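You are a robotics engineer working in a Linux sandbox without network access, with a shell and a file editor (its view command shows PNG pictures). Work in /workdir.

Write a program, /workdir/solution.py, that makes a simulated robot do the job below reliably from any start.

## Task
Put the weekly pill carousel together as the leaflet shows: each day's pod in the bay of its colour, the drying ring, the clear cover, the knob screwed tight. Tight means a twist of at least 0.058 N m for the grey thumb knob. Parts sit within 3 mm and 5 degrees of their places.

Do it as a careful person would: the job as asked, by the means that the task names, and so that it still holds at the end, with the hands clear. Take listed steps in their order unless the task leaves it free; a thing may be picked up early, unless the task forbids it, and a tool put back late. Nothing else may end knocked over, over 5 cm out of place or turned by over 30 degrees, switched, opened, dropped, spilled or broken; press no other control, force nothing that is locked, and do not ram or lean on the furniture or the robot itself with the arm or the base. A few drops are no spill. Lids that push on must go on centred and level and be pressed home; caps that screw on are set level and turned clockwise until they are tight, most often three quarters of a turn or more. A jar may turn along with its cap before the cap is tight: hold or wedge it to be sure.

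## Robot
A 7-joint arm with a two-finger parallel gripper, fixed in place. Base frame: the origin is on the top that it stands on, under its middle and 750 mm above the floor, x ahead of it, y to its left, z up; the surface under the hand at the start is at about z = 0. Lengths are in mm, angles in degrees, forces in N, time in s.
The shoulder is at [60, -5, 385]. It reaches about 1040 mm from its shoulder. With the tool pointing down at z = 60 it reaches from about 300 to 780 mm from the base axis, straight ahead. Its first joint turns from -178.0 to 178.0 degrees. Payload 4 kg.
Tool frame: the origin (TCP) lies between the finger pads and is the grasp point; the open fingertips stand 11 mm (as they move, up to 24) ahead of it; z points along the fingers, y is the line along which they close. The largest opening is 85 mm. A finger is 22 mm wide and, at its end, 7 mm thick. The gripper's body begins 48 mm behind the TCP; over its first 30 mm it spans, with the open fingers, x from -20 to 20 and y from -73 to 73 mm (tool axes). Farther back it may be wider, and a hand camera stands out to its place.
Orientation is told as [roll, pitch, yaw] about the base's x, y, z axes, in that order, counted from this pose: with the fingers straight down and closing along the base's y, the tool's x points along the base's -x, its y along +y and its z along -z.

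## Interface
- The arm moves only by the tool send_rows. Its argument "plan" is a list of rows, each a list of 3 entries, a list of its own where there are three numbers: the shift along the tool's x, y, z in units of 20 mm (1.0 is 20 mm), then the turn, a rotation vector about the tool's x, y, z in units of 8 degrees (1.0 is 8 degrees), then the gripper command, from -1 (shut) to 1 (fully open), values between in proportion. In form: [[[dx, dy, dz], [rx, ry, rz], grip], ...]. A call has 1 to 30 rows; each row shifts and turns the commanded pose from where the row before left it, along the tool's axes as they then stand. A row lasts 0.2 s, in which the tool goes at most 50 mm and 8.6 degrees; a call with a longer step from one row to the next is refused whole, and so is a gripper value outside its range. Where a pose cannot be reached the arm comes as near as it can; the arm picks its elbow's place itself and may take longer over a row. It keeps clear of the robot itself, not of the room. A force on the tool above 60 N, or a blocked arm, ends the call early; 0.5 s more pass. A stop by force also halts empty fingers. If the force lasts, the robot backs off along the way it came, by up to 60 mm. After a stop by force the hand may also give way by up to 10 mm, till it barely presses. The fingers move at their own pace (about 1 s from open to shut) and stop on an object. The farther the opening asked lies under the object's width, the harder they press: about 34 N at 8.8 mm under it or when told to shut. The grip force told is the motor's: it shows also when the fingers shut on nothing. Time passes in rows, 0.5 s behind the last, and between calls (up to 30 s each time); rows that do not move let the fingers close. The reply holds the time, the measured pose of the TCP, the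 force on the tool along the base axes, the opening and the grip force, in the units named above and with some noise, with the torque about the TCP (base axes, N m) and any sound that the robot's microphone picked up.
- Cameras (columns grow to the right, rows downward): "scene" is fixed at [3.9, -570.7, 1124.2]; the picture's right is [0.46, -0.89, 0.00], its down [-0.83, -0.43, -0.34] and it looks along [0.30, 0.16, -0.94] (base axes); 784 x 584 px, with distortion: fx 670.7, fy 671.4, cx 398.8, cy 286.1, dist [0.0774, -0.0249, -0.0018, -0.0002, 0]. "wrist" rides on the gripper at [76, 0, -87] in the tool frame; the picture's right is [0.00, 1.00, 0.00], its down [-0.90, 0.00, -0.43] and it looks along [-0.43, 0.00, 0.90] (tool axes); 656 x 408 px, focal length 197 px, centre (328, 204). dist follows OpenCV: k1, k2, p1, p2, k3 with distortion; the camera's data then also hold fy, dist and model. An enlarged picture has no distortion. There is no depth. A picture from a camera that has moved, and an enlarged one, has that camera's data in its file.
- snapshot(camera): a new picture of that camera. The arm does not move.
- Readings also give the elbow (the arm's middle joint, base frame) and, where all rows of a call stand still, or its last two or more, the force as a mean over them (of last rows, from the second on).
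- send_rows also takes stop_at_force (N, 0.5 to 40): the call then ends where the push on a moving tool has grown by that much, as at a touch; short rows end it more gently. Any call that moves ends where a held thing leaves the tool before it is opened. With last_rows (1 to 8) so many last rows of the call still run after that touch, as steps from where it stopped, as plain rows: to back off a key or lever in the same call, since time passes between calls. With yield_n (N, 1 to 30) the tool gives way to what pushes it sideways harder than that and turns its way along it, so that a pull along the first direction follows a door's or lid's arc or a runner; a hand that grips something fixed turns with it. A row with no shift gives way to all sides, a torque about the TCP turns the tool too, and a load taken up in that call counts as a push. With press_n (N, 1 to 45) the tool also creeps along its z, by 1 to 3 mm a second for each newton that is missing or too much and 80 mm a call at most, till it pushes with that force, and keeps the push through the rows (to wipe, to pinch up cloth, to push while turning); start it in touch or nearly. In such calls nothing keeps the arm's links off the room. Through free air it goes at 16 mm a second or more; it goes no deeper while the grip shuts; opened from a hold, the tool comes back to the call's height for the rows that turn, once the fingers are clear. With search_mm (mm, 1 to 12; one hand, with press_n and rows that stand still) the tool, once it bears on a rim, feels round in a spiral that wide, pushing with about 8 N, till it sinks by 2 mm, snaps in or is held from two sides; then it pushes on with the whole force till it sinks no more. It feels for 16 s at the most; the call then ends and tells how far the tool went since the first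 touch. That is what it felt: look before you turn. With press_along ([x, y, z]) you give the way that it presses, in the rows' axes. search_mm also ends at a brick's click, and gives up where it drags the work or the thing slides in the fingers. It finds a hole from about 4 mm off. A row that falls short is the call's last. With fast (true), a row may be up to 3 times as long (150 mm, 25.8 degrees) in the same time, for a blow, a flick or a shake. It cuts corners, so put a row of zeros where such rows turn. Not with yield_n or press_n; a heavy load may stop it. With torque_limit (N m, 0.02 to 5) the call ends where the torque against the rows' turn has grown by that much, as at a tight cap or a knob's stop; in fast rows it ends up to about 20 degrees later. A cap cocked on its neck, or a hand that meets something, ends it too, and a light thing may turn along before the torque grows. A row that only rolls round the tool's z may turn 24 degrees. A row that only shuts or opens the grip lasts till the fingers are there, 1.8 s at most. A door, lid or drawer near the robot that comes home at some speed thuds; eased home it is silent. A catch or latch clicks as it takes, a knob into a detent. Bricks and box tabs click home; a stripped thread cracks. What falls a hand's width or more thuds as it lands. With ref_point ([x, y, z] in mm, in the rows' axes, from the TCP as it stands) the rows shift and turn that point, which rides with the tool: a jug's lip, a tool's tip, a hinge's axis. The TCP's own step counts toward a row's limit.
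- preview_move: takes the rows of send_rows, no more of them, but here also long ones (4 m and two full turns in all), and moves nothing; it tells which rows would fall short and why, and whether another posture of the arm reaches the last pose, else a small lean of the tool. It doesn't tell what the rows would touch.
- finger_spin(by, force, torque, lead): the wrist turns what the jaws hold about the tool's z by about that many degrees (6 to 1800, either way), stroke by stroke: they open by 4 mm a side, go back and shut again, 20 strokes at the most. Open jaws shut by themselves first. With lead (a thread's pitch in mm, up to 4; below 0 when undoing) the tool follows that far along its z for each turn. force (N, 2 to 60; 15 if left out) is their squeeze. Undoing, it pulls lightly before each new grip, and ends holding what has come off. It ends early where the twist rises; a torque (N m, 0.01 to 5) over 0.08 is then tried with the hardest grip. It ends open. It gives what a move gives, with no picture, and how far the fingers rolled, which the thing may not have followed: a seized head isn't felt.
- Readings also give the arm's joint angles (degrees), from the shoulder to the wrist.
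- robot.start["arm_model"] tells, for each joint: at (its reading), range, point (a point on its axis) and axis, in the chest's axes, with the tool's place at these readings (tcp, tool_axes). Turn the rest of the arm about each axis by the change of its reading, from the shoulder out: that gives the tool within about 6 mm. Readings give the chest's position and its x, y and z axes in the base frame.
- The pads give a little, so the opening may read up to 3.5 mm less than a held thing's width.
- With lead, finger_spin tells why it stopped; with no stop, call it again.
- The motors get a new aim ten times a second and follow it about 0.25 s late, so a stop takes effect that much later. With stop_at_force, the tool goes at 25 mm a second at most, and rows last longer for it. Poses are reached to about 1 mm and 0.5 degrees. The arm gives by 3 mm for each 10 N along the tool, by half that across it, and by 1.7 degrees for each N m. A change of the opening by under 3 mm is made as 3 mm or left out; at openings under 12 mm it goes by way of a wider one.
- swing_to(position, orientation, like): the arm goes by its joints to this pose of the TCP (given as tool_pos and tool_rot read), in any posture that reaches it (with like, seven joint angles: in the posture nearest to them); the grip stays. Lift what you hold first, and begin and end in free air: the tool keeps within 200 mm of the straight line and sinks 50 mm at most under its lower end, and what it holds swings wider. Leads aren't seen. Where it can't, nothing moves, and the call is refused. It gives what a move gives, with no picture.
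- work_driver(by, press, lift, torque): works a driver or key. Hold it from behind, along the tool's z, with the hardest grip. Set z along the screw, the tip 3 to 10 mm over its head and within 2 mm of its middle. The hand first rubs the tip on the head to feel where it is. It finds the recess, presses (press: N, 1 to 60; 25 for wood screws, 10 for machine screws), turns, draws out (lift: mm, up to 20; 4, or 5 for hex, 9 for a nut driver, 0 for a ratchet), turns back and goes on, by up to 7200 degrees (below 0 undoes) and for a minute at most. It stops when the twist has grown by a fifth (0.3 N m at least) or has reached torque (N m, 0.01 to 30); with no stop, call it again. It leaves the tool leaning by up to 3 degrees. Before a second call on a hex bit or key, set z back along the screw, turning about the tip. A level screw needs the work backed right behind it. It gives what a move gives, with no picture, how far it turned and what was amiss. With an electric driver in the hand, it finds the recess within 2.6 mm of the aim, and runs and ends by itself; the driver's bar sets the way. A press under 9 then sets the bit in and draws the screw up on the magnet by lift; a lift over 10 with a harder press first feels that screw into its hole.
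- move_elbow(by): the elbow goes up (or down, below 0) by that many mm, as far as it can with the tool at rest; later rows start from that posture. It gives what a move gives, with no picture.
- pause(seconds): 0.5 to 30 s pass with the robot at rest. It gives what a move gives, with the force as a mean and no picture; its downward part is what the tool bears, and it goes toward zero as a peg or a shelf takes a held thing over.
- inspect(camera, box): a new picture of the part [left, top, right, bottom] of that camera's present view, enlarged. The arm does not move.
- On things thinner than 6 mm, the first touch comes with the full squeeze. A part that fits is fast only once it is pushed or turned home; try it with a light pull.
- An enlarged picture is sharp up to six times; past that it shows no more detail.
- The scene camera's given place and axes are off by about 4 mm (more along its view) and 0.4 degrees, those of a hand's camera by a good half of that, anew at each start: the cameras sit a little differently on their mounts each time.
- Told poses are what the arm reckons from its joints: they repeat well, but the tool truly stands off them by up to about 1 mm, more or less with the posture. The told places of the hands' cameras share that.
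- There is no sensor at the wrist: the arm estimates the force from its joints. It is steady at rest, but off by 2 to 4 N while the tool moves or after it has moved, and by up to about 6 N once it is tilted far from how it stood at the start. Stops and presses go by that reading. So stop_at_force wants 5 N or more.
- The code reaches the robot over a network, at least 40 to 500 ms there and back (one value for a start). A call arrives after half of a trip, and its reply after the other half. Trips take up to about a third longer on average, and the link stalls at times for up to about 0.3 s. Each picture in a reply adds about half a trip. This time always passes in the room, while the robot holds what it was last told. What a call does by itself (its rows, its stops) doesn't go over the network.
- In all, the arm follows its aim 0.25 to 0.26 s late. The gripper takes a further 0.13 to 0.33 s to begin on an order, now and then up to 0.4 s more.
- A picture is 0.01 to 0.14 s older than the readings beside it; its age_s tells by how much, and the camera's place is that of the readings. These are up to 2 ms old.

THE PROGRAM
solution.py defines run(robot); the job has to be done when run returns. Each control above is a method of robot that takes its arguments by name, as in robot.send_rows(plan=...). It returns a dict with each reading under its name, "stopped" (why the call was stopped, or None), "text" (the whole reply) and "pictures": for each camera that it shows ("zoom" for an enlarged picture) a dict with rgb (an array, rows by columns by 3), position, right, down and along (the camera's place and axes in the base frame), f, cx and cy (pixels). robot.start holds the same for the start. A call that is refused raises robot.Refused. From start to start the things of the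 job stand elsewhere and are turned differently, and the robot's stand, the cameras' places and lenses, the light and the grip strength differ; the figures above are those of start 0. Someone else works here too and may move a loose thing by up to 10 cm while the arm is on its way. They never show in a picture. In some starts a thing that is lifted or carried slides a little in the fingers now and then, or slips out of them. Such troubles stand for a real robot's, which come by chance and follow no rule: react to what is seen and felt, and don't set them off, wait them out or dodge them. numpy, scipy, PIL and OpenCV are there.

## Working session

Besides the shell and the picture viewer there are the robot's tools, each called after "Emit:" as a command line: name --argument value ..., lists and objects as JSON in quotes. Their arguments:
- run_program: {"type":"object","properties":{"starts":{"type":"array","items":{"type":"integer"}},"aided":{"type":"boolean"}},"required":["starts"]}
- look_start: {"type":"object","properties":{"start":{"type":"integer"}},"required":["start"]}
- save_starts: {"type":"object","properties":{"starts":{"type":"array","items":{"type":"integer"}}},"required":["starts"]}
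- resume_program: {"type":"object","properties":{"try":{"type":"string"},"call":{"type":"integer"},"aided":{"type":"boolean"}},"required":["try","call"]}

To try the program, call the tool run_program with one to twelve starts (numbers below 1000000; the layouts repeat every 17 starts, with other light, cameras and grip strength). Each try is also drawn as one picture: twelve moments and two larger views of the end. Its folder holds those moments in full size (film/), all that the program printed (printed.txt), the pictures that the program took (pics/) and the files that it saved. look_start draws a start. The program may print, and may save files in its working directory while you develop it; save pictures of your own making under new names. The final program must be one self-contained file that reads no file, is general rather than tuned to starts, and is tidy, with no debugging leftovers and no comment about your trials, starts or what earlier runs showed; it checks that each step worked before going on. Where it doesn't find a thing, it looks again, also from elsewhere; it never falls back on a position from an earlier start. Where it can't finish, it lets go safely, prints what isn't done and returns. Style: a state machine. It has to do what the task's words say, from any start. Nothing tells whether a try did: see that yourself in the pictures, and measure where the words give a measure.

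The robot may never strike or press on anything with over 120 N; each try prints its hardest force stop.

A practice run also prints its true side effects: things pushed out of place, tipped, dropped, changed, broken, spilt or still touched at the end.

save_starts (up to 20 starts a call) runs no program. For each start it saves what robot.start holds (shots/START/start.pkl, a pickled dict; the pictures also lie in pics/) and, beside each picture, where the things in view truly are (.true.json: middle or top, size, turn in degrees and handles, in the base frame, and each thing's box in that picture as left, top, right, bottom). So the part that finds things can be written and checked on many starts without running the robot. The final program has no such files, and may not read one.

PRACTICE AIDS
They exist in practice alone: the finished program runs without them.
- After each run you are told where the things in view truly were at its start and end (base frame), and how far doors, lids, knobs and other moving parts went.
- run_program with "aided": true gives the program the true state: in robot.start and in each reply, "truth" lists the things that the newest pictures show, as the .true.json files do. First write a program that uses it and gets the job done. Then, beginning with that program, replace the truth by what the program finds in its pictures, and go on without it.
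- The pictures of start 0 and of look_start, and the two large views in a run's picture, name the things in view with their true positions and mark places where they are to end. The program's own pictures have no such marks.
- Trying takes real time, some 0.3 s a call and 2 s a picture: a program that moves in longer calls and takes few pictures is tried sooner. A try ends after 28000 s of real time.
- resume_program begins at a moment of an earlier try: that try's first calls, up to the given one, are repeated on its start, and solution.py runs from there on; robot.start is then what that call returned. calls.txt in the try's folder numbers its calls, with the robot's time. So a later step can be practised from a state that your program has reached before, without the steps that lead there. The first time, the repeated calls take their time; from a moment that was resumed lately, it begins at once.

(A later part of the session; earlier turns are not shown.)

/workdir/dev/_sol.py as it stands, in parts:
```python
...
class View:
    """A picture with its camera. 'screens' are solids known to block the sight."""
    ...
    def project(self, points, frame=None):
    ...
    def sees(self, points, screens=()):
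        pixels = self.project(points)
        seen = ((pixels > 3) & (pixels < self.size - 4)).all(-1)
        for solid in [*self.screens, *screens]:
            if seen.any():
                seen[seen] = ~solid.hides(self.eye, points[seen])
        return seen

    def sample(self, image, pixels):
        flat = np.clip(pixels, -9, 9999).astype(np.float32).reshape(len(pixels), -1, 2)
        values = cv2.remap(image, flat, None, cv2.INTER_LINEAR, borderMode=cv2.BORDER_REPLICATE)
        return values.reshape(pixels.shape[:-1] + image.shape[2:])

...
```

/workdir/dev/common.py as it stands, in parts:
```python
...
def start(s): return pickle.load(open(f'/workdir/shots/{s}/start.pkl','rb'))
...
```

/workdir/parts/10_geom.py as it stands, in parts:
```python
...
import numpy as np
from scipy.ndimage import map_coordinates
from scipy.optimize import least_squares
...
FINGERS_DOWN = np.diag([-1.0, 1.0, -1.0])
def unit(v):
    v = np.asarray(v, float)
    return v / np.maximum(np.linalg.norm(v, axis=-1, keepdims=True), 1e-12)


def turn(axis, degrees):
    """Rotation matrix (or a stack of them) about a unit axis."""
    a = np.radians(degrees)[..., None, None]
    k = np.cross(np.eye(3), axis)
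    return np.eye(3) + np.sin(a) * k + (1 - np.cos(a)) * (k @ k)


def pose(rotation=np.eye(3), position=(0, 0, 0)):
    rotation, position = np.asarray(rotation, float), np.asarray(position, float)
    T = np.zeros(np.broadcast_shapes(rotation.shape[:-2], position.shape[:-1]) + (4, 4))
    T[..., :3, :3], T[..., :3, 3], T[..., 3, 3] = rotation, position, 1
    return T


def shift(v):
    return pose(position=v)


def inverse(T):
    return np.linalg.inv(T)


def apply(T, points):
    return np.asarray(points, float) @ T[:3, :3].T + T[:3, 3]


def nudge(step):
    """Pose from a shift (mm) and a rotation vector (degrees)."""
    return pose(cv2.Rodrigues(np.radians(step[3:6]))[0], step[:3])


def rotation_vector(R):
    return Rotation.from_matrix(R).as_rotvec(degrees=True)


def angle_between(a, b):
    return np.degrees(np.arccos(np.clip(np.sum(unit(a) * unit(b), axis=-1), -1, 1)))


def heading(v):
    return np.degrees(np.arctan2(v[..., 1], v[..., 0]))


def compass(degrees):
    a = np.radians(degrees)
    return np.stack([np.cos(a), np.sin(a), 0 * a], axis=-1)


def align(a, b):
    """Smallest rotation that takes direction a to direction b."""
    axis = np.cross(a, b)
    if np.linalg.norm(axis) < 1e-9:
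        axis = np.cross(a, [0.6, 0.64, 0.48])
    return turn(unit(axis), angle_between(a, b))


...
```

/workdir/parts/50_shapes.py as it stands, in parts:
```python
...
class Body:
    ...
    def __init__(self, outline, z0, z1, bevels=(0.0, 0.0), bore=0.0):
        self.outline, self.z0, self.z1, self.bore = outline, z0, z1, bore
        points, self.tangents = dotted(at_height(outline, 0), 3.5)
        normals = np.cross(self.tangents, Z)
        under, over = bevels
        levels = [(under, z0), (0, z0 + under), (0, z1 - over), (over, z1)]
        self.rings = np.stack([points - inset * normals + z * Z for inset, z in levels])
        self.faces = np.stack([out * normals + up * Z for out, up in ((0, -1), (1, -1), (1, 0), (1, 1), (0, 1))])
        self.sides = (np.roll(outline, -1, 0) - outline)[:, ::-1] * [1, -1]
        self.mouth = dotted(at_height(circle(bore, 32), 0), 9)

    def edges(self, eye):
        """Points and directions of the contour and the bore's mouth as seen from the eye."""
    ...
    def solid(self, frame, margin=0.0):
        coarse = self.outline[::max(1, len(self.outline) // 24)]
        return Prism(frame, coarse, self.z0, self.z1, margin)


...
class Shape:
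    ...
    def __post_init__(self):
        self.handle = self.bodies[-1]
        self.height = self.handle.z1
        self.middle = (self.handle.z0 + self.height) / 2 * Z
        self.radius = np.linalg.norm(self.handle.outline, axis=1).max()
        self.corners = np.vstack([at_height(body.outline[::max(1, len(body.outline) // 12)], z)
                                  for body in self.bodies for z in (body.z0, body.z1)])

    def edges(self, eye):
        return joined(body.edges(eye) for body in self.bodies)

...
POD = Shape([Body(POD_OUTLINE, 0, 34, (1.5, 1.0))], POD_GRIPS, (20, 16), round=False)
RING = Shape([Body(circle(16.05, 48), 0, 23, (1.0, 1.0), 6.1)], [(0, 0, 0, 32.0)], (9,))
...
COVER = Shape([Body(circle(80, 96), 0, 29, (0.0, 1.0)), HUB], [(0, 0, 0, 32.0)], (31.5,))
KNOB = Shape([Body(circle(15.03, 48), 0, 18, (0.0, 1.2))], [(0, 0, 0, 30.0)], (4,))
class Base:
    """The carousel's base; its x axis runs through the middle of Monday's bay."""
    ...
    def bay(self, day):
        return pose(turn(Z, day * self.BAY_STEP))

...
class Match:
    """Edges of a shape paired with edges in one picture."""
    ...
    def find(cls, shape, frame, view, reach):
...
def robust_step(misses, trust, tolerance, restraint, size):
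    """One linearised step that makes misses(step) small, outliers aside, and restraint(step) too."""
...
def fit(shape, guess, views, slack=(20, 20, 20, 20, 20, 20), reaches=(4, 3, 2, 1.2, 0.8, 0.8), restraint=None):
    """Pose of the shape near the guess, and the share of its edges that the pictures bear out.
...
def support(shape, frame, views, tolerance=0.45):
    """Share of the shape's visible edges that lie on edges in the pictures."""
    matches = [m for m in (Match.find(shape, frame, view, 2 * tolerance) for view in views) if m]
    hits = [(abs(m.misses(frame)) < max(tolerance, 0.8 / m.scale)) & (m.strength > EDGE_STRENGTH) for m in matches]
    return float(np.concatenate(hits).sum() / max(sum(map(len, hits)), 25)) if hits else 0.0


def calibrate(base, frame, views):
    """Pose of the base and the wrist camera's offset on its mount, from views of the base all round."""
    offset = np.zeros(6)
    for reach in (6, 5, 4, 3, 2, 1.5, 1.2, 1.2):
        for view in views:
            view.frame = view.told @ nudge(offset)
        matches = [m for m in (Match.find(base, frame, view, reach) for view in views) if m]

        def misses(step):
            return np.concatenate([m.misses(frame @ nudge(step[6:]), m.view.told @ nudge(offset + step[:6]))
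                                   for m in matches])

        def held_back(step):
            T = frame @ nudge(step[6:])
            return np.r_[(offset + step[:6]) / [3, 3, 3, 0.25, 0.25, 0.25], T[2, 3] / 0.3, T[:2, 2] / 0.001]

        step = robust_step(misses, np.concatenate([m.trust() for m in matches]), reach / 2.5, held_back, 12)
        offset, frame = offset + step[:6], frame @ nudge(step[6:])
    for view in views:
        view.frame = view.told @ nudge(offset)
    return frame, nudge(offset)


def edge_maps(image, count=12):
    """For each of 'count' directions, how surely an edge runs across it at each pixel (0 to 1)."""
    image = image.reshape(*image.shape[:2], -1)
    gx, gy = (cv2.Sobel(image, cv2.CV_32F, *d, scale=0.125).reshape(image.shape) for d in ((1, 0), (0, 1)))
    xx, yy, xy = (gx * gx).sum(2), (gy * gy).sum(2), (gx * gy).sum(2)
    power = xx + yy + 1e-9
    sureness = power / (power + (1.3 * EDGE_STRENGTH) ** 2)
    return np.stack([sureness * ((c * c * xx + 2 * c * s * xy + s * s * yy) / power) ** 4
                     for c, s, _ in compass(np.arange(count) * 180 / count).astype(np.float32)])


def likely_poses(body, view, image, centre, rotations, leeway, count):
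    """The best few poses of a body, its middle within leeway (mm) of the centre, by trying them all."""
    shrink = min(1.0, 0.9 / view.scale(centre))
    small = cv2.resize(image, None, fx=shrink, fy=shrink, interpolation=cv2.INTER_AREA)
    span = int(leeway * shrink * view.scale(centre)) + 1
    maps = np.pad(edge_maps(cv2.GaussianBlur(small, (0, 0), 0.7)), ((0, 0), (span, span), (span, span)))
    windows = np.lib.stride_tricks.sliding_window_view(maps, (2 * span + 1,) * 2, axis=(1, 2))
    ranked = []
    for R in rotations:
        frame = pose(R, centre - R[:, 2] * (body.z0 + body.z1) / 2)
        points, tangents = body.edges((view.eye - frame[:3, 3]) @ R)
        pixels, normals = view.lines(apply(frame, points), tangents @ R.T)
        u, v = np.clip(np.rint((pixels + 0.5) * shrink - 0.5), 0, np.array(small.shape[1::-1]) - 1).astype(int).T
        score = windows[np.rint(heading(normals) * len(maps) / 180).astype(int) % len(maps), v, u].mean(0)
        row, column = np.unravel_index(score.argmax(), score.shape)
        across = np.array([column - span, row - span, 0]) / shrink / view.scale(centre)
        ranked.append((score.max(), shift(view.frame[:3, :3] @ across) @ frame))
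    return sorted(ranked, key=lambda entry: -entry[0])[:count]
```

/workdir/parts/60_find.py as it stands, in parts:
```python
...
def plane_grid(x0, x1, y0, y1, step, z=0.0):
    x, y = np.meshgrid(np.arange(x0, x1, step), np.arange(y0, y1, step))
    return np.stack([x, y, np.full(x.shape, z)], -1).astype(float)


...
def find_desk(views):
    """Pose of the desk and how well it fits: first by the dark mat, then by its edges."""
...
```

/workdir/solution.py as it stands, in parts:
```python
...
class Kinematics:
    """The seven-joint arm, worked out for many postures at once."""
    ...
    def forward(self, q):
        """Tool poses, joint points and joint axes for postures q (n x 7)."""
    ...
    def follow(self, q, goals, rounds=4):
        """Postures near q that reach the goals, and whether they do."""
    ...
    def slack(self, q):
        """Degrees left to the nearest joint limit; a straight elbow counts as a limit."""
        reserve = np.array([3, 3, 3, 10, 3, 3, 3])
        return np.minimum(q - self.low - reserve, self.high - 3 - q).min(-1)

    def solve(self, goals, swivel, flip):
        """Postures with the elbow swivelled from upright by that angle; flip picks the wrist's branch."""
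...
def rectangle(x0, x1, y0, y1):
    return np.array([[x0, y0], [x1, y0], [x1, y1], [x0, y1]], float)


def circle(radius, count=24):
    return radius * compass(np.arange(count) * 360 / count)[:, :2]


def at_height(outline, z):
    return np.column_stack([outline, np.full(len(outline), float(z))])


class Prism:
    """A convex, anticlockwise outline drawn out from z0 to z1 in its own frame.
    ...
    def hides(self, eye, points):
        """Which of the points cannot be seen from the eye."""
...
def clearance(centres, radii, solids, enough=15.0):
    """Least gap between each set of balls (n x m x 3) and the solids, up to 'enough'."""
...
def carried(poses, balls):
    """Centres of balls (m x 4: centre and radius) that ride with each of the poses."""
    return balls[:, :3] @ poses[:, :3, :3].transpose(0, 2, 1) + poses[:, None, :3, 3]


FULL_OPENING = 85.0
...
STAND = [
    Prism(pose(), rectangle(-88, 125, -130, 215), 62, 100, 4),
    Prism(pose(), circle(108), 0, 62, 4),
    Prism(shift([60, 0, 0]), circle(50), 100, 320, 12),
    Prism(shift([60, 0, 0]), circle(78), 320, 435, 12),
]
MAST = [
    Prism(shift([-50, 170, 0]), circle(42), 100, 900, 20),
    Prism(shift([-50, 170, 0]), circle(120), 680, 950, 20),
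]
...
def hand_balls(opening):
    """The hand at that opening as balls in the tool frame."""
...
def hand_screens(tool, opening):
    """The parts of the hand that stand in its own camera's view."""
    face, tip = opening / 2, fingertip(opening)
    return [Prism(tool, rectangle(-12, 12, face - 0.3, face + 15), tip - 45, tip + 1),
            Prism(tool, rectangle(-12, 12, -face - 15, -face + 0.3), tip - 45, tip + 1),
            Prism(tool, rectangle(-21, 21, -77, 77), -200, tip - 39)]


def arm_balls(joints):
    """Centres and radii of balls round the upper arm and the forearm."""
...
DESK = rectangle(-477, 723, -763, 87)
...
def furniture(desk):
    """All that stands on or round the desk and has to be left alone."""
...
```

```bash
cd /workdir; python3 - <<'EOF'
s=open('parts/50_shapes.py').read()
s=s.replace('''        self.outline, self.z0, self.z1, self.bore = outline, z0, z1, bore
''','''        self.outline, self.z0, self.z1, self.bore = outline, z0, z1, bore
        self.middle = (z0 + z1) / 2 * Z
''')
s=s.replace('''        self.height = self.handle.z1
        self.middle = (self.handle.z0 + self.height) / 2 * Z
''','''        self.height, self.middle = self.handle.z1, self.handle.middle
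''')
a=s.index('def calibrate(');b=s.index('def edge_maps(')
s=s[:a]+'''def calibrate(base, sightings):
    """The base's pose and the wrist camera's offset on its mount, from (view, apparent pose) pairs."""
    matches = [Match.find(base, frame, view, 1.0) for view, frame in sightings]
    trust = np.concatenate([m.trust() for m in matches])
    offset, frame = np.zeros(6), sightings[0][1]

    def misses(step):
        return np.concatenate([m.misses(frame @ nudge(step[6:]), m.view.told @ nudge(offset + step[:6]))
                               for m in matches])

    def held_back(step):
        T = frame @ nudge(step[6:])
        return np.r_[(offset + step[:6]) / [3, 3, 3, 0.25, 0.25, 0.25], T[2, 3] / 0.3, T[:2, 2] / 0.001]

    for tolerance in (5, 2, 1, 0.6, 0.6):
        step = robust_step(misses, trust, tolerance, held_back, 12)
        offset, frame = offset + step[:6], frame @ nudge(step[6:])
    return frame, nudge(offset)


'''+s[b:]
s=s.replace('''def likely_poses(body, view,''','''def likely_poses(shape, view,''').replace("poses of a body, its","poses of a shape, its")
s=s.replace('''centre - R[:, 2] * (body.z0 + body.z1) / 2)
        points, tangents = body.edges(''','''centre - R @ shape.middle)
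        points, tangents = shape.edges(''')
s=s.replace('''    return sorted(ranked, key=lambda entry: -entry[0])[:count]''','''    return [frame for _, frame in sorted(ranked, key=lambda entry: -entry[0])[:count]]''')
open('parts/50_shapes.py','w').write(s)
EOF
cat >> parts/60_find.py <<'EOF'
DAYS = ("Monday", "Tuesday", "Wednesday", "Thursday", "Friday", "Saturday", "Sunday")
HUES = np.array([358, 27, 53, 112, 176, 220, 280])
HUE_SPREADS = np.array([16, 13, 14, 30, 21, 20, 30])
LEAST_SATURATIONS = np.array([0.5, 0.66, 0.6, 0.4, 0.45, 0.56, 0.4])


def hue_and_saturation(view, white):
    balanced = cv2.GaussianBlur(view.rgb.astype(np.float32) / np.float32(white), (0, 0), 0.8)
    hue, _, value = cv2.split(cv2.cvtColor(balanced, cv2.COLOR_RGB2HSV))
    return hue, (value - balanced.min(2)) / np.maximum(value, 32)


def day_masks(view, white):
    """For each day, where the picture has its colour."""
    hue, saturation = hue_and_saturation(view, white)
    return [((abs((hue - centre + 180) % 360 - 180) < spread) & (saturation > least)).astype(np.uint8)
            for centre, spread, least in zip(HUES, HUE_SPREADS, LEAST_SATURATIONS)]


def wood_mask(view, white):
    hue, saturation = hue_and_saturation(view, white)
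    return ((abs(hue - 36) < 14) & (saturation > 0.33) & (saturation < 0.68)).astype(np.float32)


def spot_base(view, desk, base, white):
    """How well the picture shows a wheel of the seven colours (0 to 1), and its rough pose."""
    cell = 4.0
    ground = apply(desk, plane_grid(*DESK[[0, 2]].T.ravel(), cell))
    colours = []
    for day, mask in enumerate(day_masks(view, white)):
        points = ground + (base.FLOOR + POD.height * (day not in base.empty_bays)) * Z
        colours.append(cv2.blur(view.sample(np.float32(mask), view.project(points)) * view.sees(points), (11, 11)))
    best = (0.0, desk)
    for yaw in np.arange(0.0, 360.0, 4.0):
        offsets = np.rint(52 / cell * compass(yaw + base.BAY_STEP * np.arange(7))).astype(int)
        score = np.mean([np.roll(colour, (-dy, -dx), (0, 1)) for colour, (dx, dy, _) in zip(colours, offsets)], 0)
        spot = np.unravel_index(score.argmax(), score.shape)
        if score[spot] > best[0]:
            best = (score[spot], pose(desk[:3, :3] @ turn(Z, yaw), ground[spot]))
    return best


def spot_parts(view, desk, white):
    """Rough places of likely parts: (day, point) for a coloured blob, (None, point) for a small disc."""
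    cell = 2.0
    plane = apply(desk, plane_grid(*DESK[[0, 2]].T.ravel(), cell, 25.0))
    pixels = view.project(plane)
    seen = view.sees(plane[::2, ::2]) & (unit(view.eye - plane[::2, ::2])[..., 2] > 0.55)
    seen = cv2.resize(np.uint8(seen), plane.shape[1::-1], interpolation=cv2.INTER_NEAREST)
    inner = cv2.erode(seen, np.ones((15, 15), np.uint8)) > 0
    spots, coloured = [], np.zeros(seen.shape, np.float32)
    for day, mask in enumerate(day_masks(view, white)):
        flat = cv2.morphologyEx(view.sample(mask, pixels) * seen, cv2.MORPH_CLOSE, np.ones((5, 5), np.uint8))
        coloured += flat
        _, _, stats, centres = cv2.connectedComponentsWithStats(flat)
        for area, (column, row) in zip(stats[1:, 4] * cell ** 2, np.rint(centres[1:]).astype(int)):
            if area > 600 and inner[row, column]:
                spots.append((day, plane[row, column]))
    maps = edge_maps(view.sample(view.channels, pixels) / 2)
    angles = np.arange(24) * 15.0
    score = np.max([np.mean([np.roll(maps[k % 12], (-dy, -dx), (0, 1))
                             for k, (dx, dy, _) in enumerate(np.rint(radius / cell * compass(angles)).astype(int))], 0)
                    for radius in (14.5, 16.5, 18.5)], 0)
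    score *= inner & (cv2.blur(coloured, (11, 11)) < 0.3)
    peaks = np.argwhere((score > 0.4) & (score == cv2.dilate(score, np.ones((15, 15), np.uint8))))
    return spots + [(None, plane[tuple(peak)]) for peak in sorted(peaks, key=lambda p: -score[tuple(p)])[:8]]


def resting_rotations(shape, tumbled):
    """Rotations in which a part may lie: upright or leaning a little or, if tumbled, any other way."""
    if tumbled:
        leans = [(40, 45), (60, 30), (90, 15)] if shape.round else [(32, 45), (55, 45)]
    else:
        leans = [(0, 360), (14, 60), (27, 30)] if shape.round else [(0, 360), (14, 60)]
    tilts = [turn(compass(way), lean) for lean, step in leans for way in np.arange(0.0, 360.0, step)]
    if shape.round:
        return tilts
    if tumbled:
        tilts += [align(-compass(face), Z) for face in (-115.7, -14, 0, 14, 115.7, 180)]
    return [turn(Z, yaw) @ tilt for tilt in tilts for yaw in np.arange(0.0, 360.0, 10.0)]


def search(shape, view, image, centre, leeway, tumbled=False):
    """Best pose of a part that lies about the centre, with its support."""
    guesses = likely_poses(shape.handle, view, image, centre, resting_rotations(shape, tumbled), leeway, 4)
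    return max((fit(shape.handle, guess, [view], reaches=(3, 3, 2, 1.2, 0.8, 0.8)) for guess in guesses),
               key=lambda entry: entry[1])


EOF
cat > parts/70_arm.py <<'EOF'
# ----------------------------------------------------------------------------
# Planning and making moves
# ----------------------------------------------------------------------------

CAMERA = np.array([76.0, 0.0, -87.0])


def between(start, goal, shares):
    """Poses on the straight way from one pose to another."""
    spin = Rotation.from_rotvec(np.outer(shares, rotation_vector(start[:3, :3].T @ goal[:3, :3])), degrees=True)
    return pose(start[:3, :3] @ spin.as_matrix(), start[:3, 3] + np.outer(shares, goal[:3, 3] - start[:3, 3]))


class Space:
    """The room that a hand of the given balls, and the arm behind it, have among solids."""

    SWIVELS = np.array([0, 20, -20, 40, -40, 65, -65, 90, -90], float)

    def __init__(self, kinematics, solids, balls):
        self.kinematics, self.solids, self.balls = kinematics, solids, balls

    def hand_gap(self, poses):
        return clearance(carried(poses, self.balls), self.balls[:, 3], self.solids + STAND + MAST)

    def gap(self, postures):
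        tools, joints, _ = self.kinematics.forward(postures)
        return np.minimum(self.hand_gap(tools), clearance(*arm_balls(joints), self.solids + MAST))

    def postures(self, goals, swivels=SWIVELS):
        """Free postures for the goals: the goal's index, the posture and how awkward it is."""
        free = np.flatnonzero(self.hand_gap(goals) > 0)
        index, swivel, flip = (a.ravel() for a in np.meshgrid(free, swivels, [False, True], indexing="ij"))
        if len(index) == 0:
            return index, np.zeros((0, 7)), np.zeros(0)
        q, good = self.kinematics.solve(goals[index], swivel, flip)
        index, swivel, q = index[good], swivel[good], q[good]
        room = clearance(*arm_balls(self.kinematics.forward(q)[1]), self.solids + MAST, 40.0)
        awkward = (0.5 * abs(swivel) + 0.2 * abs(q[:, 4]) + (40 - room)
                   + 3 * np.maximum(0, 15 - abs(q[:, 5])) + 3 * np.maximum(0, 10 - self.kinematics.slack(q)))
        return index[room > 3], q[room > 3], awkward[room > 3]

    def glide(self, postures, starts, goals):
        """Postures after straight moves that keep the tool's turn, and which of them go smoothly."""
        good = np.ones(len(postures), bool)
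        steps = int(np.linalg.norm(goals[:, :3, 3] - starts[:, :3, 3], axis=1).max(initial=0) / 12) + 1
        for share in np.arange(1, steps + 1) / steps:
            onward, reached = self.kinematics.follow(postures, starts + share * (goals - starts), 2)
            good &= reached & (abs(onward - postures).max(1) < 14) & (self.gap(onward) > 0)
            postures = onward
        return postures, good

    def route(self, start, goal, effort=30):
        """Postures to pass on the way to the goal, or None. Ways are tested only once they look shortest."""
        nodes = [start, goal]
        for end in (start, goal):
            tool = self.kinematics.forward(end)[0]
            out = unit((tool[0, :3, 3] - self.kinematics.shoulder) * [1, 1, 0])
            for step in (25 * Z, 20 * Z - 25 * out, 20 * Z + 20 * out, -40 * out):
                q, reached = end, True
                for count in range(1, 7):
                    q, fine = self.kinematics.follow(q, shift(count * step) @ tool, 3)
                    reached &= fine[0]
                    if reached and count % 2 == 0:
                        nodes.append(q[0])
            ready = np.array([heading(out), 25, 0, 100, 0, 55, end[6]])
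            nodes += [end + share * (ready - end) for share in (0.2, 0.5, 1.0)]
        dice, nodes = np.random.default_rng(effort), np.array(nodes)
        first, second = nodes[dice.integers(len(nodes), size=(2, effort))]
        mixed = np.where(dice.random((effort, 7)) < 0.5, first, second) + dice.normal(0, 10, (effort, 7))
        nodes = np.vstack([nodes, mixed[self.kinematics.slack(mixed) > 0]])
        gaps = self.gap(nodes)
        nodes = nodes[(gaps > 3) | (np.arange(len(nodes)) < 2)]
        apart = abs(nodes[:, None] - nodes)
        cost = apart.max(2) + 0.4 * np.linalg.norm(apart[..., :6], axis=2) + 15
        tested = np.zeros(cost.shape, bool)
        for _ in range(8 * effort):
            before = dijkstra(cost, indices=0, return_predecessors=True)[1]
            path = [1]
            while path[0] > 0:
                path.insert(0, before[path[0]])
            if path[0] < 0:
                return None
            untested = [leg for leg in zip(path, path[1:]) if not tested[leg]]
            if not untested:
                return nodes[path[1:]]
            for a, b in untested:
                count = int(apart[a, b] @ [14, 14, 9, 10, 5, 6, 2] / 14) + 3
                needed = np.zeros(count) if a else np.minimum(0, gaps[0] - 1 + np.arange(count))
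                tested[a, b] = tested[b, a] = True
                if (self.gap(np.linspace(nodes[a], nodes[b], count)) < needed).any():
                    cost[a, b] = cost[b, a] = np.inf
        return None


class Arm:
    """The robot's controls, in terms of poses."""

    def __init__(self, robot):
        self.robot, self.reading = robot, robot.start
        self.kinematics = Kinematics(robot.start)
        self.aim, self.opening = self.tool, FULL_OPENING

    @property
    def tool(self):
        spin = Rotation.from_euler("xyz", self.reading["tool_rot"], degrees=True)
        return pose(spin.as_matrix() @ FINGERS_DOWN, self.reading["tool_pos"])

    @property
    def posture(self):
        return np.array(self.reading["joint angles"], float)

    @property
    def width(self):
        return self.reading["width"]

    def call(self, control, aim=None, **arguments):
        """Work a control that leaves the tool aimed at 'aim'; False if it was refused or stopped."""
        try:
            self.reading = getattr(self.robot, control)(**arguments)
        except self.robot.Refused:
            return False
        done = not self.reading["stopped"] and (aim is None or gap(aim, self.tool)[0] < 6)
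        self.aim = aim if done and aim is not None else self.tool
        return done

    def swing(self, posture, goal=None):
        """Go by the joints to a posture, in stages if the tool would stray far from the straight line."""
        tools = self.kinematics.forward(np.linspace(self.posture, posture, 13))[0]
        track = tools[:, :3, 3]
        stray = np.linalg.norm(track - np.linspace(track[0], track[-1], 13), axis=1).max()
        sag = track[[0, -1], 2].min() - track[:, 2].min()
        if stray > 140 or sag > 35:
            return self.swing((self.posture + posture) / 2) and self.swing(posture, goal)
        goal = tools[-1] if goal is None else goal
        orientation = Rotation.from_matrix(goal[:3, :3] @ FINGERS_DOWN).as_euler("xyz", degrees=True)
        return self.call("swing_to", goal, position=goal[:3, 3].tolist(), orientation=orientation.tolist(),
                         like=posture.tolist())

    def travel(self, space, posture, goal):
        """Go round all obstacles to a pose, arriving in the given posture."""
        for effort in (20, 80):
            way = space.route(self.posture, posture, effort)
            if way is not None:
                return all(self.swing(q) for q in way[:-1]) and self.swing(posture, goal)
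        return False

    def row(self, step=np.eye(4)):
        return [(step[:3, 3] / 20).tolist(), (rotation_vector(step[:3, :3]) / 8).tolist(),
                2 * self.opening / FULL_OPENING - 1]

    def slide(self, goal, pace=10.0, **stops):
        """Go straight to a pose, by 'pace' mm a row."""
        distance, angle = gap(self.aim, goal)
        count = int(min(29, max(distance / pace, angle / 4))) + 1
        stages = between(self.aim, goal, np.linspace(0, 1, count + 1))
        return self.call("send_rows", goal, plan=[self.row(s) for s in inverse(stages[:-1]) @ stages[1:]], **stops)

    def grip(self, opening):
        self.opening = float(np.clip(opening, 0, FULL_OPENING))
        return self.call("send_rows", self.aim, plan=[self.row()] * 2)


EOF
sed -i 's/^from scipy.ndimage import map_coordinates$/from scipy.sparse.csgraph import dijkstra/; /least_squares/d' parts/10_geom.py
cat > parts/80_work.py <<'EOF'
# ----------------------------------------------------------------------------
# What is known of the workplace, and how the robot looks at it
# ----------------------------------------------------------------------------

GOOD_SUPPORT = 0.62
BOARD_TOP = 10.5


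@dataclass(eq=False)
class Part:
    name: str
    shape: Shape
    seat: np.ndarray
    day: int = None
    frame: np.ndarray = None
    fitted: bool = False

    @property
    def centre(self):
        return apply(self.frame, self.shape.middle)


class Workplace:
    """The desk, the base and the parts, as last seen."""

    CELL = 4.0

    def __init__(self, arm):
        self.arm, self.base = arm, Base()
        self.desk = self.base_frame = self.ground = None
        self.furniture, self.mount, self.white = [], np.eye(4), np.ones(3)
        pods = [Part(f"{DAYS[day]}'s pod", POD, self.base.bay(day) @ shift([Base.BAY_RADIUS, 0, Base.FLOOR]), day)
                for day in (2, 1, 0, 6, 5, 4, 3)]
        self.ring = Part("the drying ring", RING, shift(Base.HUB_TOP * Z))
        self.cover = Part("the cover", COVER, shift(Base.RIM_TOP * Z))
        self.knob = Part("the knob", KNOB, shift((Base.RIM_TOP + COVER.height) * Z))
        self.parts = pods + [self.ring, self.cover, self.knob]
        self.dismissed = []

    def set_desk(self, desk):
        self.desk, self.furniture = desk, furniture(desk)
        self.ground = apply(desk, plane_grid(*DESK[[0, 2]].T.ravel(), self.CELL))
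        self.wood, self.roughness, self.weight, self.sharpest = np.zeros((4, *self.ground.shape[:2]), np.float32)

    # Obstacles

    def things(self, but=None, margin=0.0):
        """The base and the parts as solids."""
        solids = [] if self.base_frame is None else self.base.solids(self.base_frame, margin)
        for part in self.parts:
            if part is not but and part.frame is not None:
                solids += part.shape.solids(part.frame, margin)
        return solids

    def boards(self):
        wooden = cv2.morphologyEx(np.uint8(self.wood > 0.4 * self.weight), cv2.MORPH_OPEN, np.ones((5, 5), np.uint8))
        outlines = [cv2.boxPoints(cv2.minAreaRect(contour)) * self.CELL + DESK[0]
                    for contour in cv2.findContours(wooden, cv2.RETR_EXTERNAL, cv2.CHAIN_APPROX_SIMPLE)[0]
                    if cv2.contourArea(contour) * self.CELL ** 2 > 4000]
        return [Prism(self.desk, outline.astype(float), -20, BOARD_TOP - 3, 4) for outline in outlines]

    def space(self, balls, but=None, close=False):
        """Room for travelling or, with small margins, for working close to things."""
        top = Prism(pose(), rectangle(-3000, 3000, -3000, 3000), -500, 0, 2 if close else 24)
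        solids = self.things(but, 1.0) + self.boards() if close else self.things(but, 8.0)
        return Space(self.arm.kinematics, [top] + self.furniture + solids, balls)

    # Taking pictures

    def view(self, picture):
        return View(picture, self.mount, hand_screens(self.arm.tool, self.arm.width) + STAND + MAST + self.furniture)

    def snapshot(self):
        return self.view(self.arm.robot.snapshot(camera="wrist")["pictures"]["wrist"])

    def zoom(self, wide, centre, radius):
        """An enlarged picture of a ball in the wide view, which was taken from this same place."""
        pixels = wide.project(centre + radius * unit(list(itertools.product((-1, 0, 1), repeat=3))))
        middle = np.clip((pixels.max(0) + pixels.min(0)) / 2, 0, wide.size)
        half = np.maximum(np.ptp(pixels, axis=0) / 2, wide.size / 12)
        box = np.clip([middle - half, middle + half], 0, wide.size - 1).astype(int).ravel().tolist()
        return self.view(self.arm.robot.inspect(camera="wrist", box=box)["pictures"]["zoom"])

    def look_at(self, centre, radius, distance, lean=20.0, unlike=(), axis=Z):
        """Put the wrist camera about that far from a point and that much off the axis.

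        unlike: places of earlier views, whose directions are to be avoided.
        """
        arm, space = self.arm, self.space(hand_balls(self.arm.opening))
        out = heading(centre - arm.kinematics.shoulder)
        tilts = [turn(Y, pitch) for pitch in (45, 25, 0, -25, -45, -65)] + [turn(X, 25), turn(X, -25)]
        R = np.array([turn(Z, out) @ tilt @ turn(Z, yaw) @ FINGERS_DOWN for tilt in tilts for yaw in range(15, 360, 30)])
        sights = [(turn(Y, -slant)[:, 2], distance * far) for slant in (0, 14, 26) for far in (1, 1.3, 1.7)]
        goals = np.concatenate([pose(R, centre - R @ (CAMERA + far * sight)) for sight, far in sights])
        eyes = goals[:, :3, 3] + goals[:, :3, :3] @ CAMERA
        penalty = (2 * np.maximum(0, abs(angle_between(eyes - centre, axis) - lean) - 6)
                   + 120 * (np.linalg.norm(eyes - centre, axis=1) / distance - 1) + 3 * (15 - space.hand_gap(goals)))
        for eye in unlike:
            penalty += 8 * np.maximum(0, 40 - angle_between(eyes - centre, eye - centre))
        usable = (angle_between(eyes - centre, Z) < 60) & (goals[:, 2, 3] > 75)
        goals, eyes, penalty = goals[usable], eyes[usable], penalty[usable]
        index, postures, awkward = space.postures(goals, [0, 35, -35, 75, -75])
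        cost = penalty[index] + 0.5 * awkward + 0.6 * abs(postures - arm.posture).max(1)
        rim, tries = centre + at_height(circle(radius, 8), 0), 0
        for k in np.argsort(cost)[:600]:
            goal, eye = goals[index[k]], eyes[index[k]]
            if any(solid.hides(eye, rim).sum() > 2 for solid in STAND + self.furniture):
                continue
            if arm.travel(space, postures[k], goal):
                return self.snapshot()
            tries += 1
            if tries == 8:
                break
        return None

    # The desk and the base

    def locate_desk(self):
        """Turn the hand on the spot to see all round, and recognise the desk."""
        arm, views = self.arm, [self.snapshot()]
        for _ in range(2):
            roll = (arm.posture[6] + 300) % 360 - 180
            if arm.swing(np.r_[arm.posture[:6], np.clip(roll, -165, 165)]):
                views.append(self.snapshot())
        scene = View(arm.robot.snapshot(camera="scene")["pictures"]["scene"], screens=views[-1].screens)
        desk, quality = find_desk(views + [scene])
        self.set_desk(desk)
        return views if quality > 0.5 else None

    def sight_base(self, wide, guess, leeway):
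        """The base's pose as an enlarged picture shows it, with that picture and the support."""
        view = self.zoom(wide, apply(guess, Base.middle), Base.RADIUS + 6 + leeway)
        rotations = turn(Z, heading(guess[:3, 0]) + np.arange(-9.0, 10.0, 3.0))
        guess = likely_poses(self.base, view, view.channels / 3, apply(guess, Base.middle), rotations, leeway, 1)[0]
        view.screens += [part.shape.handle.solid(guess @ part.seat, 1.5) for part in self.parts if part.fitted]
        return view, *fit(self.base, guess, [view], (20, 20, 5, 0.1, 0.1, 10), (3, 2, 1.5, 1, 1))

    def locate_base(self, views):
        """Find the base, and from views all round it learn how the wrist camera sits and what white looks like."""
        score, guess = max((spot_base(view, self.desk, self.base, self.white) for view in views), key=lambda e: e[0])
        if score < 0.25:
            return False
        self.base_frame, sightings, eyes = guess, [], []
        for lean, distance in ((5, 260), (40, 220), (40, 220), (40, 220), (40, 320)):
            wide = self.look_at(apply(guess, Base.middle), Base.RADIUS, distance, lean, eyes)
            if wide is not None:
                views.append(wide)
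                eyes.append(wide.eye)
                view, frame, quality = self.sight_base(wide, guess, 18)
                if quality > GOOD_SUPPORT:
                    sightings.append((view, frame))
                    guess = frame
        if len(sightings) < 3:
            self.base_frame = None
            return False
        self.base_frame, self.mount = calibrate(self.base, sightings)
        rim = at_height(circle((Base.RADIUS + Base.RIM_INSIDE) / 2, 36), Base.RIM_TOP)
        white = np.median(np.vstack([v.sample(v.rgb, v.project(apply(frame, rim))) for v, frame in sightings]), 0)
        self.white = white / white.mean()
        return True
EOF
cat > dev/build.py <<'EOF'
import glob,sys
src=''.join(open(f).read() for f in sorted(glob.glob('/workdir/parts/*.py')))
for f in sys.argv[1:]: src+='\n\n'+open(f).read()
open('/workdir/solution.py','w').write(src)
compile(src,'s','exec')
EOF
cat > dev/x_survey.py <<'EOF'
import pickle,time
np.set_printoptions(precision=2,suppress=True,linewidth=170)
def run(robot):
    log=open('log.txt','w');P=lambda *a:print(*a,file=log,flush=True)
    arm=Arm(robot);w=Workplace(arm);out=[]
    ov=w.view
    def view(p):
        out.append(dict(p=p,T=arm.tool,w=arm.width));return ov(p)
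    w.view=view
    views=w.locate_desk();P('desk',w.desk[:3,3],heading(w.desk[:3,0]),views is not None)
    sc=robot.snapshot(camera='scene')['pictures']['scene']
    known=np.array([(330,663,0),(663,-230,-90),(737.5,200.5,-45),(663,270,-90),(613,-380,-90),(663,-330,-90)])
    k=known[np.argmin(np.linalg.norm(known[:,:2]-w.desk[:2,3],axis=1))]
    if np.linalg.norm(k[:2]-w.desk[:2,3])<40:
        P('base',w.locate_base(views),w.base_frame[:3,3],heading(w.base_frame[:3,0])+90,w.mount[:3,3],rotation_vector(w.mount[:3,:3]),w.white,arm.reading['clock'])
        for x,y in [(-200,-230),(-150,-450),(200,-520),(520,-500),(520,-270)]:
            t=time.process_time();v=w.look_at(apply(w.desk,[x,y,20]),20,330,10);P((x,y),v is not None and v.eye,arm.reading['clock'],round(time.process_time()-t,1))
    pickle.dump(dict(views=out,scene=sc,desk=w.desk,base=w.base_frame,mount=w.mount,white=w.white),open('out.pkl','wb'))
EOF
python3 dev/build.py dev/x_survey.py
```

```text
(no output)
```

Emit:
run_program --starts '[0,5,9,11,12,13]'

```text
start 0: the program crashed; ended at 35 s after 22 calls; force stops 0; side effects: none; picture: runs/006_start0/film.png
truly, at the start (base frame, mm): pill carousel base middle [394.0, -383.0, 40.0], turned -90.0 degrees; monday pod middle [251.0, -367.0, 17.0], turned 64.0 degrees; tuesday pod middle [252.0, -190.0, 26.0], turned 177.0 degrees; wednesday pod middle [204.0, -718.0, 26.0], turned 35.0 degrees; thursday pod middle [348.0, -185.0, 26.0], turned 18.0 degrees; friday pod middle [518.0, -204.0, 17.0], turned 27.0 degrees; saturday pod middle [131.0, -244.0, 17.0], turned 118.0 degrees; sunday pod middle [426.0, -55.0, 26.0], turned 161.0 degrees; drying ring middle [181.0, -397.0, 12.0], turned -102.0 degrees; clear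 cover middle [376.0, -753.0, 31.0], turned 114.0 degrees; grey thumb knob middle [200.0, -801.0, 15.0], turned -29.0 degrees; upper organiser drawer middle [660.0, -148.0, 67.0], slid to 0.0 (shut 0.0, open 130.0); desk organiser middle [663.0, -230.0, 55.0], turned -90.0 degrees; lower organiser drawer middle [659.0, -148.0, 17.0], slid to 1.5 (shut 0.0, open 130.0); pod board middle [335.0, -120.0, 5.0], turned -90.0 degrees
truly, at the end (base frame, mm): pill carousel base middle [394.0, -383.0, 40.0], turned -90.0 degrees; monday pod middle [251.0, -367.0, 17.0], turned 64.0 degrees; tuesday pod middle [252.0, -190.0, 26.0], turned 177.0 degrees; wednesday pod middle [204.0, -718.0, 26.0], turned 35.0 degrees; thursday pod middle [348.0, -185.0, 26.0], turned 18.0 degrees; friday pod middle [518.0, -204.0, 17.0], turned 27.0 degrees; saturday pod middle [131.0, -244.0, 17.0], turned 118.0 degrees; sunday pod middle [426.0, -55.0, 26.0], turned 161.0 degrees; drying ring middle [181.0, -397.0, 12.0], turned -102.0 degrees; clear cover middle [376.0, -753.0, 31.0], turned 114.0 degrees; grey thumb knob middle [200.0, -801.0, 15.0], turned -29.0 degrees; pod board middle [335.0, -120.0, 5.0], turned -90.0 degrees; cover board middle [316.0, -688.0, 5.0], turned -93.0 degrees; clear tape middle [296.0, 36.0, 9.0]; carousel leaflet middle [615.0, -608.0, 134.0], turned -92.0 degrees; desk organiser middle [663.0, -230.0, 55.0], turned -90.0 degrees
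truly, parts that move: upper organiser drawer slides from 0 (shut) to 130 (open) mm: 0 at the start, 0 to 0 on the way, 0 at the end; lower organiser drawer slides from 0 (shut) to 130 (open) mm: 1.5 at the start, 1.5 to 1.5 on the way, 1.5 at the end
Traceback (most recent call last):
  File "solution.py", line 1147, in run
    P('base',w.locate_base(views),w.base_frame[:3,3],heading(w.base_frame[:3,0])+90,w.mount[:3,3],rotation_vector(w.mount[:3,:3]),w.white,arm.reading['clock'])
                                  ~~~~~~~~~~~~^^^^^^
TypeError: 'NoneType' object is not subscriptable

start 5: the program ran to its end; ended at 22 s after 7 calls; force stops 0; side effects: none; picture: runs/006_start5/film.png
truly, at the start (base frame, mm): pill carousel base middle [499.0, 345.0, 40.0], turned 10.0 degrees; monday pod middle [177.0, 427.0, 26.0], turned 144.0 degrees; tuesday pod middle [128.0, 313.0, 26.0], turned 23.0 degrees; wednesday pod middle [913.0, 206.0, 26.0], turned -53.0 degrees; thursday pod middle [381.0, 481.0, 17.0], turned -89.0 degrees; friday pod middle [401.0, 79.0, 17.0], turned -157.0 degrees; saturday pod middle [351.0, 370.0, 22.0], turned 123.0 degrees; sunday pod middle [398.0, 188.0, 17.0], turned -89.0 degrees; drying ring middle [492.0, 183.0, 12.0], turned -104.0 degrees; clear cover middle [729.0, 399.0, 30.0], turned 93.0 degrees; grey thumb knob middle [568.0, 196.0, 9.0], turned 34.0 degrees; cover board middle [814.0, 297.0, 5.0], turned 7.0 degrees; binder clip middle [928.0, 250.0, 398.0], turned 80.0 degrees
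truly, at the end (base frame, mm): pill carousel base middle [499.0, 345.0, 40.0], turned 10.0 degrees; monday pod middle [177.0, 427.0, 26.0], turned 144.0 degrees; tuesday pod middle [128.0, 313.0, 26.0], turned 23.0 degrees; thursday pod middle [381.0, 481.0, 17.0], turned -89.0 degrees; friday pod middle [401.0, 79.0, 17.0], turned -157.0 degrees; saturday pod middle [351.0, 370.0, 22.0], turned 123.0 degrees; sunday pod middle [398.0, 188.0, 17.0], turned -89.0 degrees; drying ring middle [492.0, 183.0, 12.0], turned -104.0 degrees; clear cover middle [729.0, 399.0, 30.0], turned 93.0 degrees; grey thumb knob middle [568.0, 196.0, 9.0], turned 34.0 degrees; cover board middle [814.0, 297.0, 5.0], turned 7.0 degrees; binder clip middle [928.0, 250.0, 398.0], turned 80.0 degrees

start 9: the program ran to its end; ended at 77 s after 33 calls; force stops 0; side effects: none; picture: runs/006_start9/film.png
truly, at the start (base frame, mm): pill carousel base middle [508.0, 364.0, 40.0], turned 10.0 degrees; monday pod middle [396.0, 78.0, 17.0], turned -53.0 degrees; tuesday pod middle [232.0, 222.0, 26.0], turned -69.0 degrees; wednesday pod middle [765.0, 120.0, 23.0], turned -146.0 degrees; thursday pod middle [356.0, 443.0, 23.0], turned -3.0 degrees; friday pod middle [323.0, 317.0, 26.0], turned 101.0 degrees; saturday pod middle [535.0, 171.0, 17.0], turned 15.0 degrees; sunday pod middle [131.0, 544.0, 17.0], turned -14.0 degrees; drying ring middle [982.0, 214.0, 12.0], turned -157.0 degrees; clear cover middle [829.0, 385.0, 31.0], turned -104.0 degrees; grey thumb knob middle [648.0, 166.0, 18.0], turned -71.0 degrees; pod board middle [226.0, 341.0, 5.0], turned -8.0 degrees; clear tape middle [64.0, 296.0, 9.0]; upper organiser drawer middle [248.0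, 660.0, 67.0], slid to 0.0 (shut 0.0, open 130.0); desk organiser middle [330.0, 663.0, 55.0], turned 0.0 degrees; lower organiser drawer middle [248.0, 659.0, 17.0], slid to 1.5 (shut 0.0, open 130.0)
truly, at the end (base frame, mm): pill carousel base middle [508.0, 364.0, 40.0], turned 10.0 degrees; monday pod middle [396.0, 78.0, 17.0], turned -53.0 degrees; tuesday pod middle [232.0, 222.0, 26.0], turned -69.0 degrees; wednesday pod middle [765.0, 120.0, 23.0], turned -146.0 degrees; thursday pod middle [356.0, 443.0, 23.0], turned -3.0 degrees; friday pod middle [323.0, 317.0, 26.0], turned 101.0 degrees; saturday pod middle [535.0, 171.0, 17.0], turned 15.0 degrees; sunday pod middle [131.0, 544.0, 17.0], turned -14.0 degrees; drying ring middle [982.0, 214.0, 12.0], turned -157.0 degrees; clear cover middle [829.0, 385.0, 31.0], turned -104.0 degrees; grey thumb knob middle [648.0, 166.0, 18.0], turned -71.0 degrees; cover board middle [765.0, 286.0, 5.0], turned -4.0 degrees; binder clip middle [928.0, 250.0, 398.0], turned 80.0 degrees; binder clip jaw middle [935.0, 249.0, 406.0], turned to -0.0 degrees (shut 0.0, open 40.0); carousel leaflet middle [711.0, 604.0, 134.0], turned 1.0 degrees; oil dropper bottle middle [1010.0, 380.0, 430.0], turned -82.0 degrees
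truly, parts that move: upper organiser drawer slides from 0 (shut) to 130 (open) mm: 0 at the start, 0 to 0 on the way, 0 at the end; lower organiser drawer slides from 0 (shut) to 130 (open) mm: 1.5 at the start, 1.5 to 1.5 on the way, 1.5 at the end; binder clip jaw turns from 0 (shut) to 40 (open) degrees: -0 at the start, -0 to -0 on the way, -0 at the end

start 11: the program ran to its end; ended at 69 s after 32 calls; force stops 0; side effects: none; picture: runs/006_start11/film.png
truly, at the start (base frame, mm): pill carousel base middle [337.0, 118.0, 40.0], turned -90.0 degrees; monday pod middle [511.0, 269.0, 17.0], turned -152.0 degrees; tuesday pod middle [377.0, 477.0, 26.0], turned -70.0 degrees; wednesday pod middle [157.0, 69.0, 17.0], turned 29.0 degrees; thursday pod middle [339.0, 253.0, 17.0], turned 16.0 degrees; friday pod middle [206.0, 205.0, 17.0], turned -4.0 degrees; saturday pod middle [190.0, 324.0, 26.0], turned -159.0 degrees; sunday pod middle [299.0, 448.0, 26.0], turned -144.0 degrees; clear cover middle [386.0, -195.0, 31.0], turned -118.0 degrees; grey thumb knob middle [252.0, -353.0, 9.0], turned -28.0 degrees; carousel leaflet middle [618.0, -95.0, 134.0], turned -89.0 degrees; desk organiser middle [663.0, 270.0, 55.0], turned -90.0 degrees; upper organiser drawer middle [660.0, 352.0, 67.0], slid to 0.0 (shut 0.0, open 130.0); lower organiser drawer middle [659.0, 352.0, 17.0], slid to 1.5 (shut 0.0, open 130.0); cover board middle [307.0, -191.0, 5.0], turned -83.0 degrees
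truly, at the end (base frame, mm): pill carousel base middle [337.0, 118.0, 40.0], turned -90.0 degrees; monday pod middle [511.0, 269.0, 17.0], turned -152.0 degrees; tuesday pod middle [377.0, 477.0, 26.0], turned -70.0 degrees; wednesday pod middle [157.0, 69.0, 17.0], turned 29.0 degrees; thursday pod middle [339.0, 253.0, 17.0], turned 16.0 degrees; friday pod middle [206.0, 205.0, 17.0], turned -4.0 degrees; saturday pod middle [190.0, 324.0, 26.0], turned -159.0 degrees; sunday pod middle [299.0, 448.0, 26.0], turned -144.0 degrees; drying ring middle [164.0, -227.0, 21.0], turned 62.0 degrees; clear cover middle [386.0, -195.0, 31.0], turned -118.0 degrees; grey thumb knob middle [252.0, -353.0, 9.0], turned -28.0 degrees; carousel leaflet middle [618.0, -95.0, 134.0], turned -89.0 degrees; makeup brush middle [545.0, -318.0, 406.0], turned 0.0 degrees; cover board middle [307.0, -191.0, 5.0], turned -83.0 degrees; binder clip middle [250.0, -328.0, 398.0], turned -10.0 degrees; oil dropper bottle middle [450.0, -410.0, 430.0], turned 180.0 degrees
truly, parts that move: upper organiser drawer slides from 0 (shut) to 130 (open) mm: 0 at the start, 0 to 0 on the way, 0 at the end; lower organiser drawer slides from 0 (shut) to 130 (open) mm: 1.5 at the start, 1.5 to 1.5 on the way, 1.5 at the end; binder clip jaw turns from 0 (shut) to 40 (open) degrees: -0 at the start, -0 to -0 on the way, -0 at the end

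start 12: the program ran to its end; ended at 61 s after 32 calls; force stops 0; side effects: none; picture: runs/006_start12/film.png
truly, at the start (base frame, mm): pill carousel base middle [474.0, 394.0, 40.0], turned 19.0 degrees; tuesday pod middle [527.0, 244.0, 17.0], turned -167.0 degrees; wednesday pod middle [646.0, 154.0, 17.0], turned -25.0 degrees; thursday pod middle [99.0, 432.0, 23.0], turned -119.0 degrees; friday pod middle [370.0, 94.0, 17.0], turned 87.0 degrees; saturday pod middle [319.0, 218.0, 26.0], turned -73.0 degrees; sunday pod middle [175.0, 325.0, 26.0], turned -57.0 degrees; drying ring middle [649.0, 360.0, 17.0], turned -100.0 degrees; clear cover middle [901.0, 209.0, 29.0], turned 111.0 degrees; grey thumb knob middle [746.0, 159.0, 18.0], turned -120.0 degrees
truly, at the end (base frame, mm): pill carousel base middle [474.0, 394.0, 40.0], turned 19.0 degrees; tuesday pod middle [527.0, 244.0, 17.0], turned -167.0 degrees; wednesday pod middle [646.0, 154.0, 17.0], turned -25.0 degrees; thursday pod middle [99.0, 432.0, 23.0], turned -119.0 degrees; friday pod middle [370.0, 94.0, 17.0], turned 87.0 degrees; saturday pod middle [319.0, 218.0, 26.0], turned -73.0 degrees; sunday pod middle [175.0, 325.0, 26.0], turned -57.0 degrees; drying ring middle [649.0, 360.0, 17.0], turned -100.0 degrees; clear cover middle [901.0, 209.0, 29.0], turned 111.0 degrees; grey thumb knob middle [746.0, 159.0, 18.0], turned -120.0 degrees; cover board middle [777.0, 291.0, 5.0], turned 5.0 degrees; carousel leaflet middle [687.0, 620.0, 134.0], turned -1.0 degrees
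truly, parts that move: upper organiser drawer slides from 0 (shut) to 130 (open) mm: 0 at the start, 0 to 0 on the way, 0 at the end; lower organiser drawer slides from 0 (shut) to 130 (open) mm: 1.5 at the start, 1.5 to 1.5 on the way, 1.5 at the end

start 13: the program ran to its end; ended at 58 s after 32 calls; force stops 0; side effects: none; picture: runs/006_start13/film.png
truly, at the start (base frame, mm): pill carousel base middle [351.0, -522.0, 40.0], turned -106.0 degrees; monday pod middle [388.0, -278.0, 26.0], turned 146.0 degrees; tuesday pod middle [96.0, -235.0, 17.0], turned 71.0 degrees; wednesday pod middle [137.0, -443.0, 17.0], turned 97.0 degrees; thursday pod middle [287.0, -317.0, 26.0], turned 94.0 degrees; saturday pod middle [72.0, -637.0, 17.0], turned -45.0 degrees; sunday pod middle [206.0, -289.0, 26.0], turned 60.0 degrees; drying ring middle [233.0, -751.0, 22.0], turned 158.0 degrees; clear cover middle [345.0, -797.0, 32.0], turned 61.0 degrees; grey thumb knob middle [-6.0, -731.0, 9.0], turned 149.0 degrees; pod board middle [285.0, -270.0, 5.0], turned -90.0 degrees; clear tape middle [246.0, -114.0, 9.0]; upper organiser drawer middle [610.0, -298.0, 67.0], slid to 0.0 (shut 0.0, open 130.0); desk organiser middle [613.0, -380.0, 55.0], turned -90.0 degrees; lower organiser drawer middle [609.0, -298.0, 17.0], slid to 1.5 (shut 0.0, open 130.0)
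truly, at the end (base frame, mm): pill carousel base middle [351.0, -522.0, 40.0], turned -106.0 degrees; tuesday pod middle [96.0, -235.0, 17.0], turned 71.0 degrees; wednesday pod middle [137.0, -443.0, 17.0], turned 97.0 degrees; thursday pod middle [287.0, -317.0, 26.0], turned 94.0 degrees; saturday pod middle [72.0, -637.0, 17.0], turned -45.0 degrees; sunday pod middle [206.0, -289.0, 26.0], turned 60.0 degrees; drying ring middle [233.0, -751.0, 22.0], turned 158.0 degrees; clear cover middle [345.0, -797.0, 32.0], turned 61.0 degrees; grey thumb knob middle [-6.0, -731.0, 9.0], turned 149.0 degrees; carousel leaflet middle [578.0, -730.0, 134.0], turned -90.0 degrees; cover board middle [256.0, -843.0, 6.0], turned -109.0 degrees
truly, parts that move: upper organiser drawer slides from 0 (shut) to 130 (open) mm: 0 at the start, 0 to 0 on the way, 0 at the end; lower organiser drawer slides from 0 (shut) to 130 (open) mm: 1.5 at the start, 1.5 to 1.5 on the way, 1.5 at the end
```

```bash
cd /workdir; tail -n 20 runs/*/log.txt
```

```text
==> runs/006_start0/log.txt <==
desk [ 663.15 -230.94   -0.  ] -89.97194647032836 True

==> runs/006_start11/log.txt <==
desk [661.44 269.84   0.  ] -89.9491838954154 True
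base True [337.63 117.97  -0.08] -89.48727413033401 [ 0.12 -1.92  0.04] [ 0.   -0.06 -0.09] [0.95 1.01 1.03] 48.3
(-200, -230) [504.43 437.41 339.64] 53.0 0.4
(-150, -450) [259.35 550.48 318.54] 56.0 0.4
(200, -520) [231.76  11.44 331.86] 61.6 0.4
(520, -500) [ 213.89 -206.97  342.71] 65.9 0.5
(520, -270) [ 414.25 -186.24  342.8 ] 68.7 0.6

==> runs/006_start12/log.txt <==
desk [330.29 663.71   0.  ] -0.13609556736834574 True
base True [473.14 394.67  -0.05] 18.739468548592484 [-0.93 -1.76  4.31] [-0.17 -0.18 -0.05] [1.04 1.   0.96] 42.8
(-200, -230) [197.11 443.25 338.19] 48.1 0.6
(-150, -450) [244.93 199.22 338.48] 51.6 0.6
(200, -520) [459.3  179.17 336.05] 55.0 0.5
(520, -500) [714.98 132.39 315.33] 57.8 0.3
(520, -270) [727.3  330.3  314.74] 60.7 0.4

==> runs/006_start13/log.txt <==
desk [ 613.85 -378.46   -0.  ] -89.90064123974847 True
base True [ 351.56 -521.76    0.07] 254.0522772146962 [-1.16 -0.85 -4.08] [ 0.18 -0.1   0.06] [1.06 1.01 0.93] 40.6
(-200, -230) [ 327.68 -238.03  343.31] 44.8 0.5
(-150, -450) [ 178.66 -264.73  352.11] 47.7 0.4
(200, -520) [  33.15 -526.71  343.93] 51.7 0.3
(520, -500) [ 105.22 -758.99  321.81] 54.6 0.3
(520, -270) [ 301.22 -765.63  322.96] 57.6 0.4

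==> runs/006_start5/log.txt <==
desk [631.69 661.64  -0.  ] 0.04758015581616348 True

==> runs/006_start9/log.txt <==
desk [327.46 660.1   -0.  ] -0.10351053933542609 True
base True [507.33 363.33   0.36] 9.513143214248942 [-0.24 -2.27 -5.14] [-0.07  0.11 -0.2 ] [1.02 1.   0.98] 54.3
(-200, -230) [209.81 438.89 344.46] 60.1 0.5
(-150, -450) [199.67 317.16 336.42] 63.4 0.6
(200, -520) [570.25  68.69 344.14] 68.5 0.5
(520, -500) [776.28  85.27 338.55] 72.3 0.3
(520, -270) [797.77 299.05 339.86] 76.4 0.4
```

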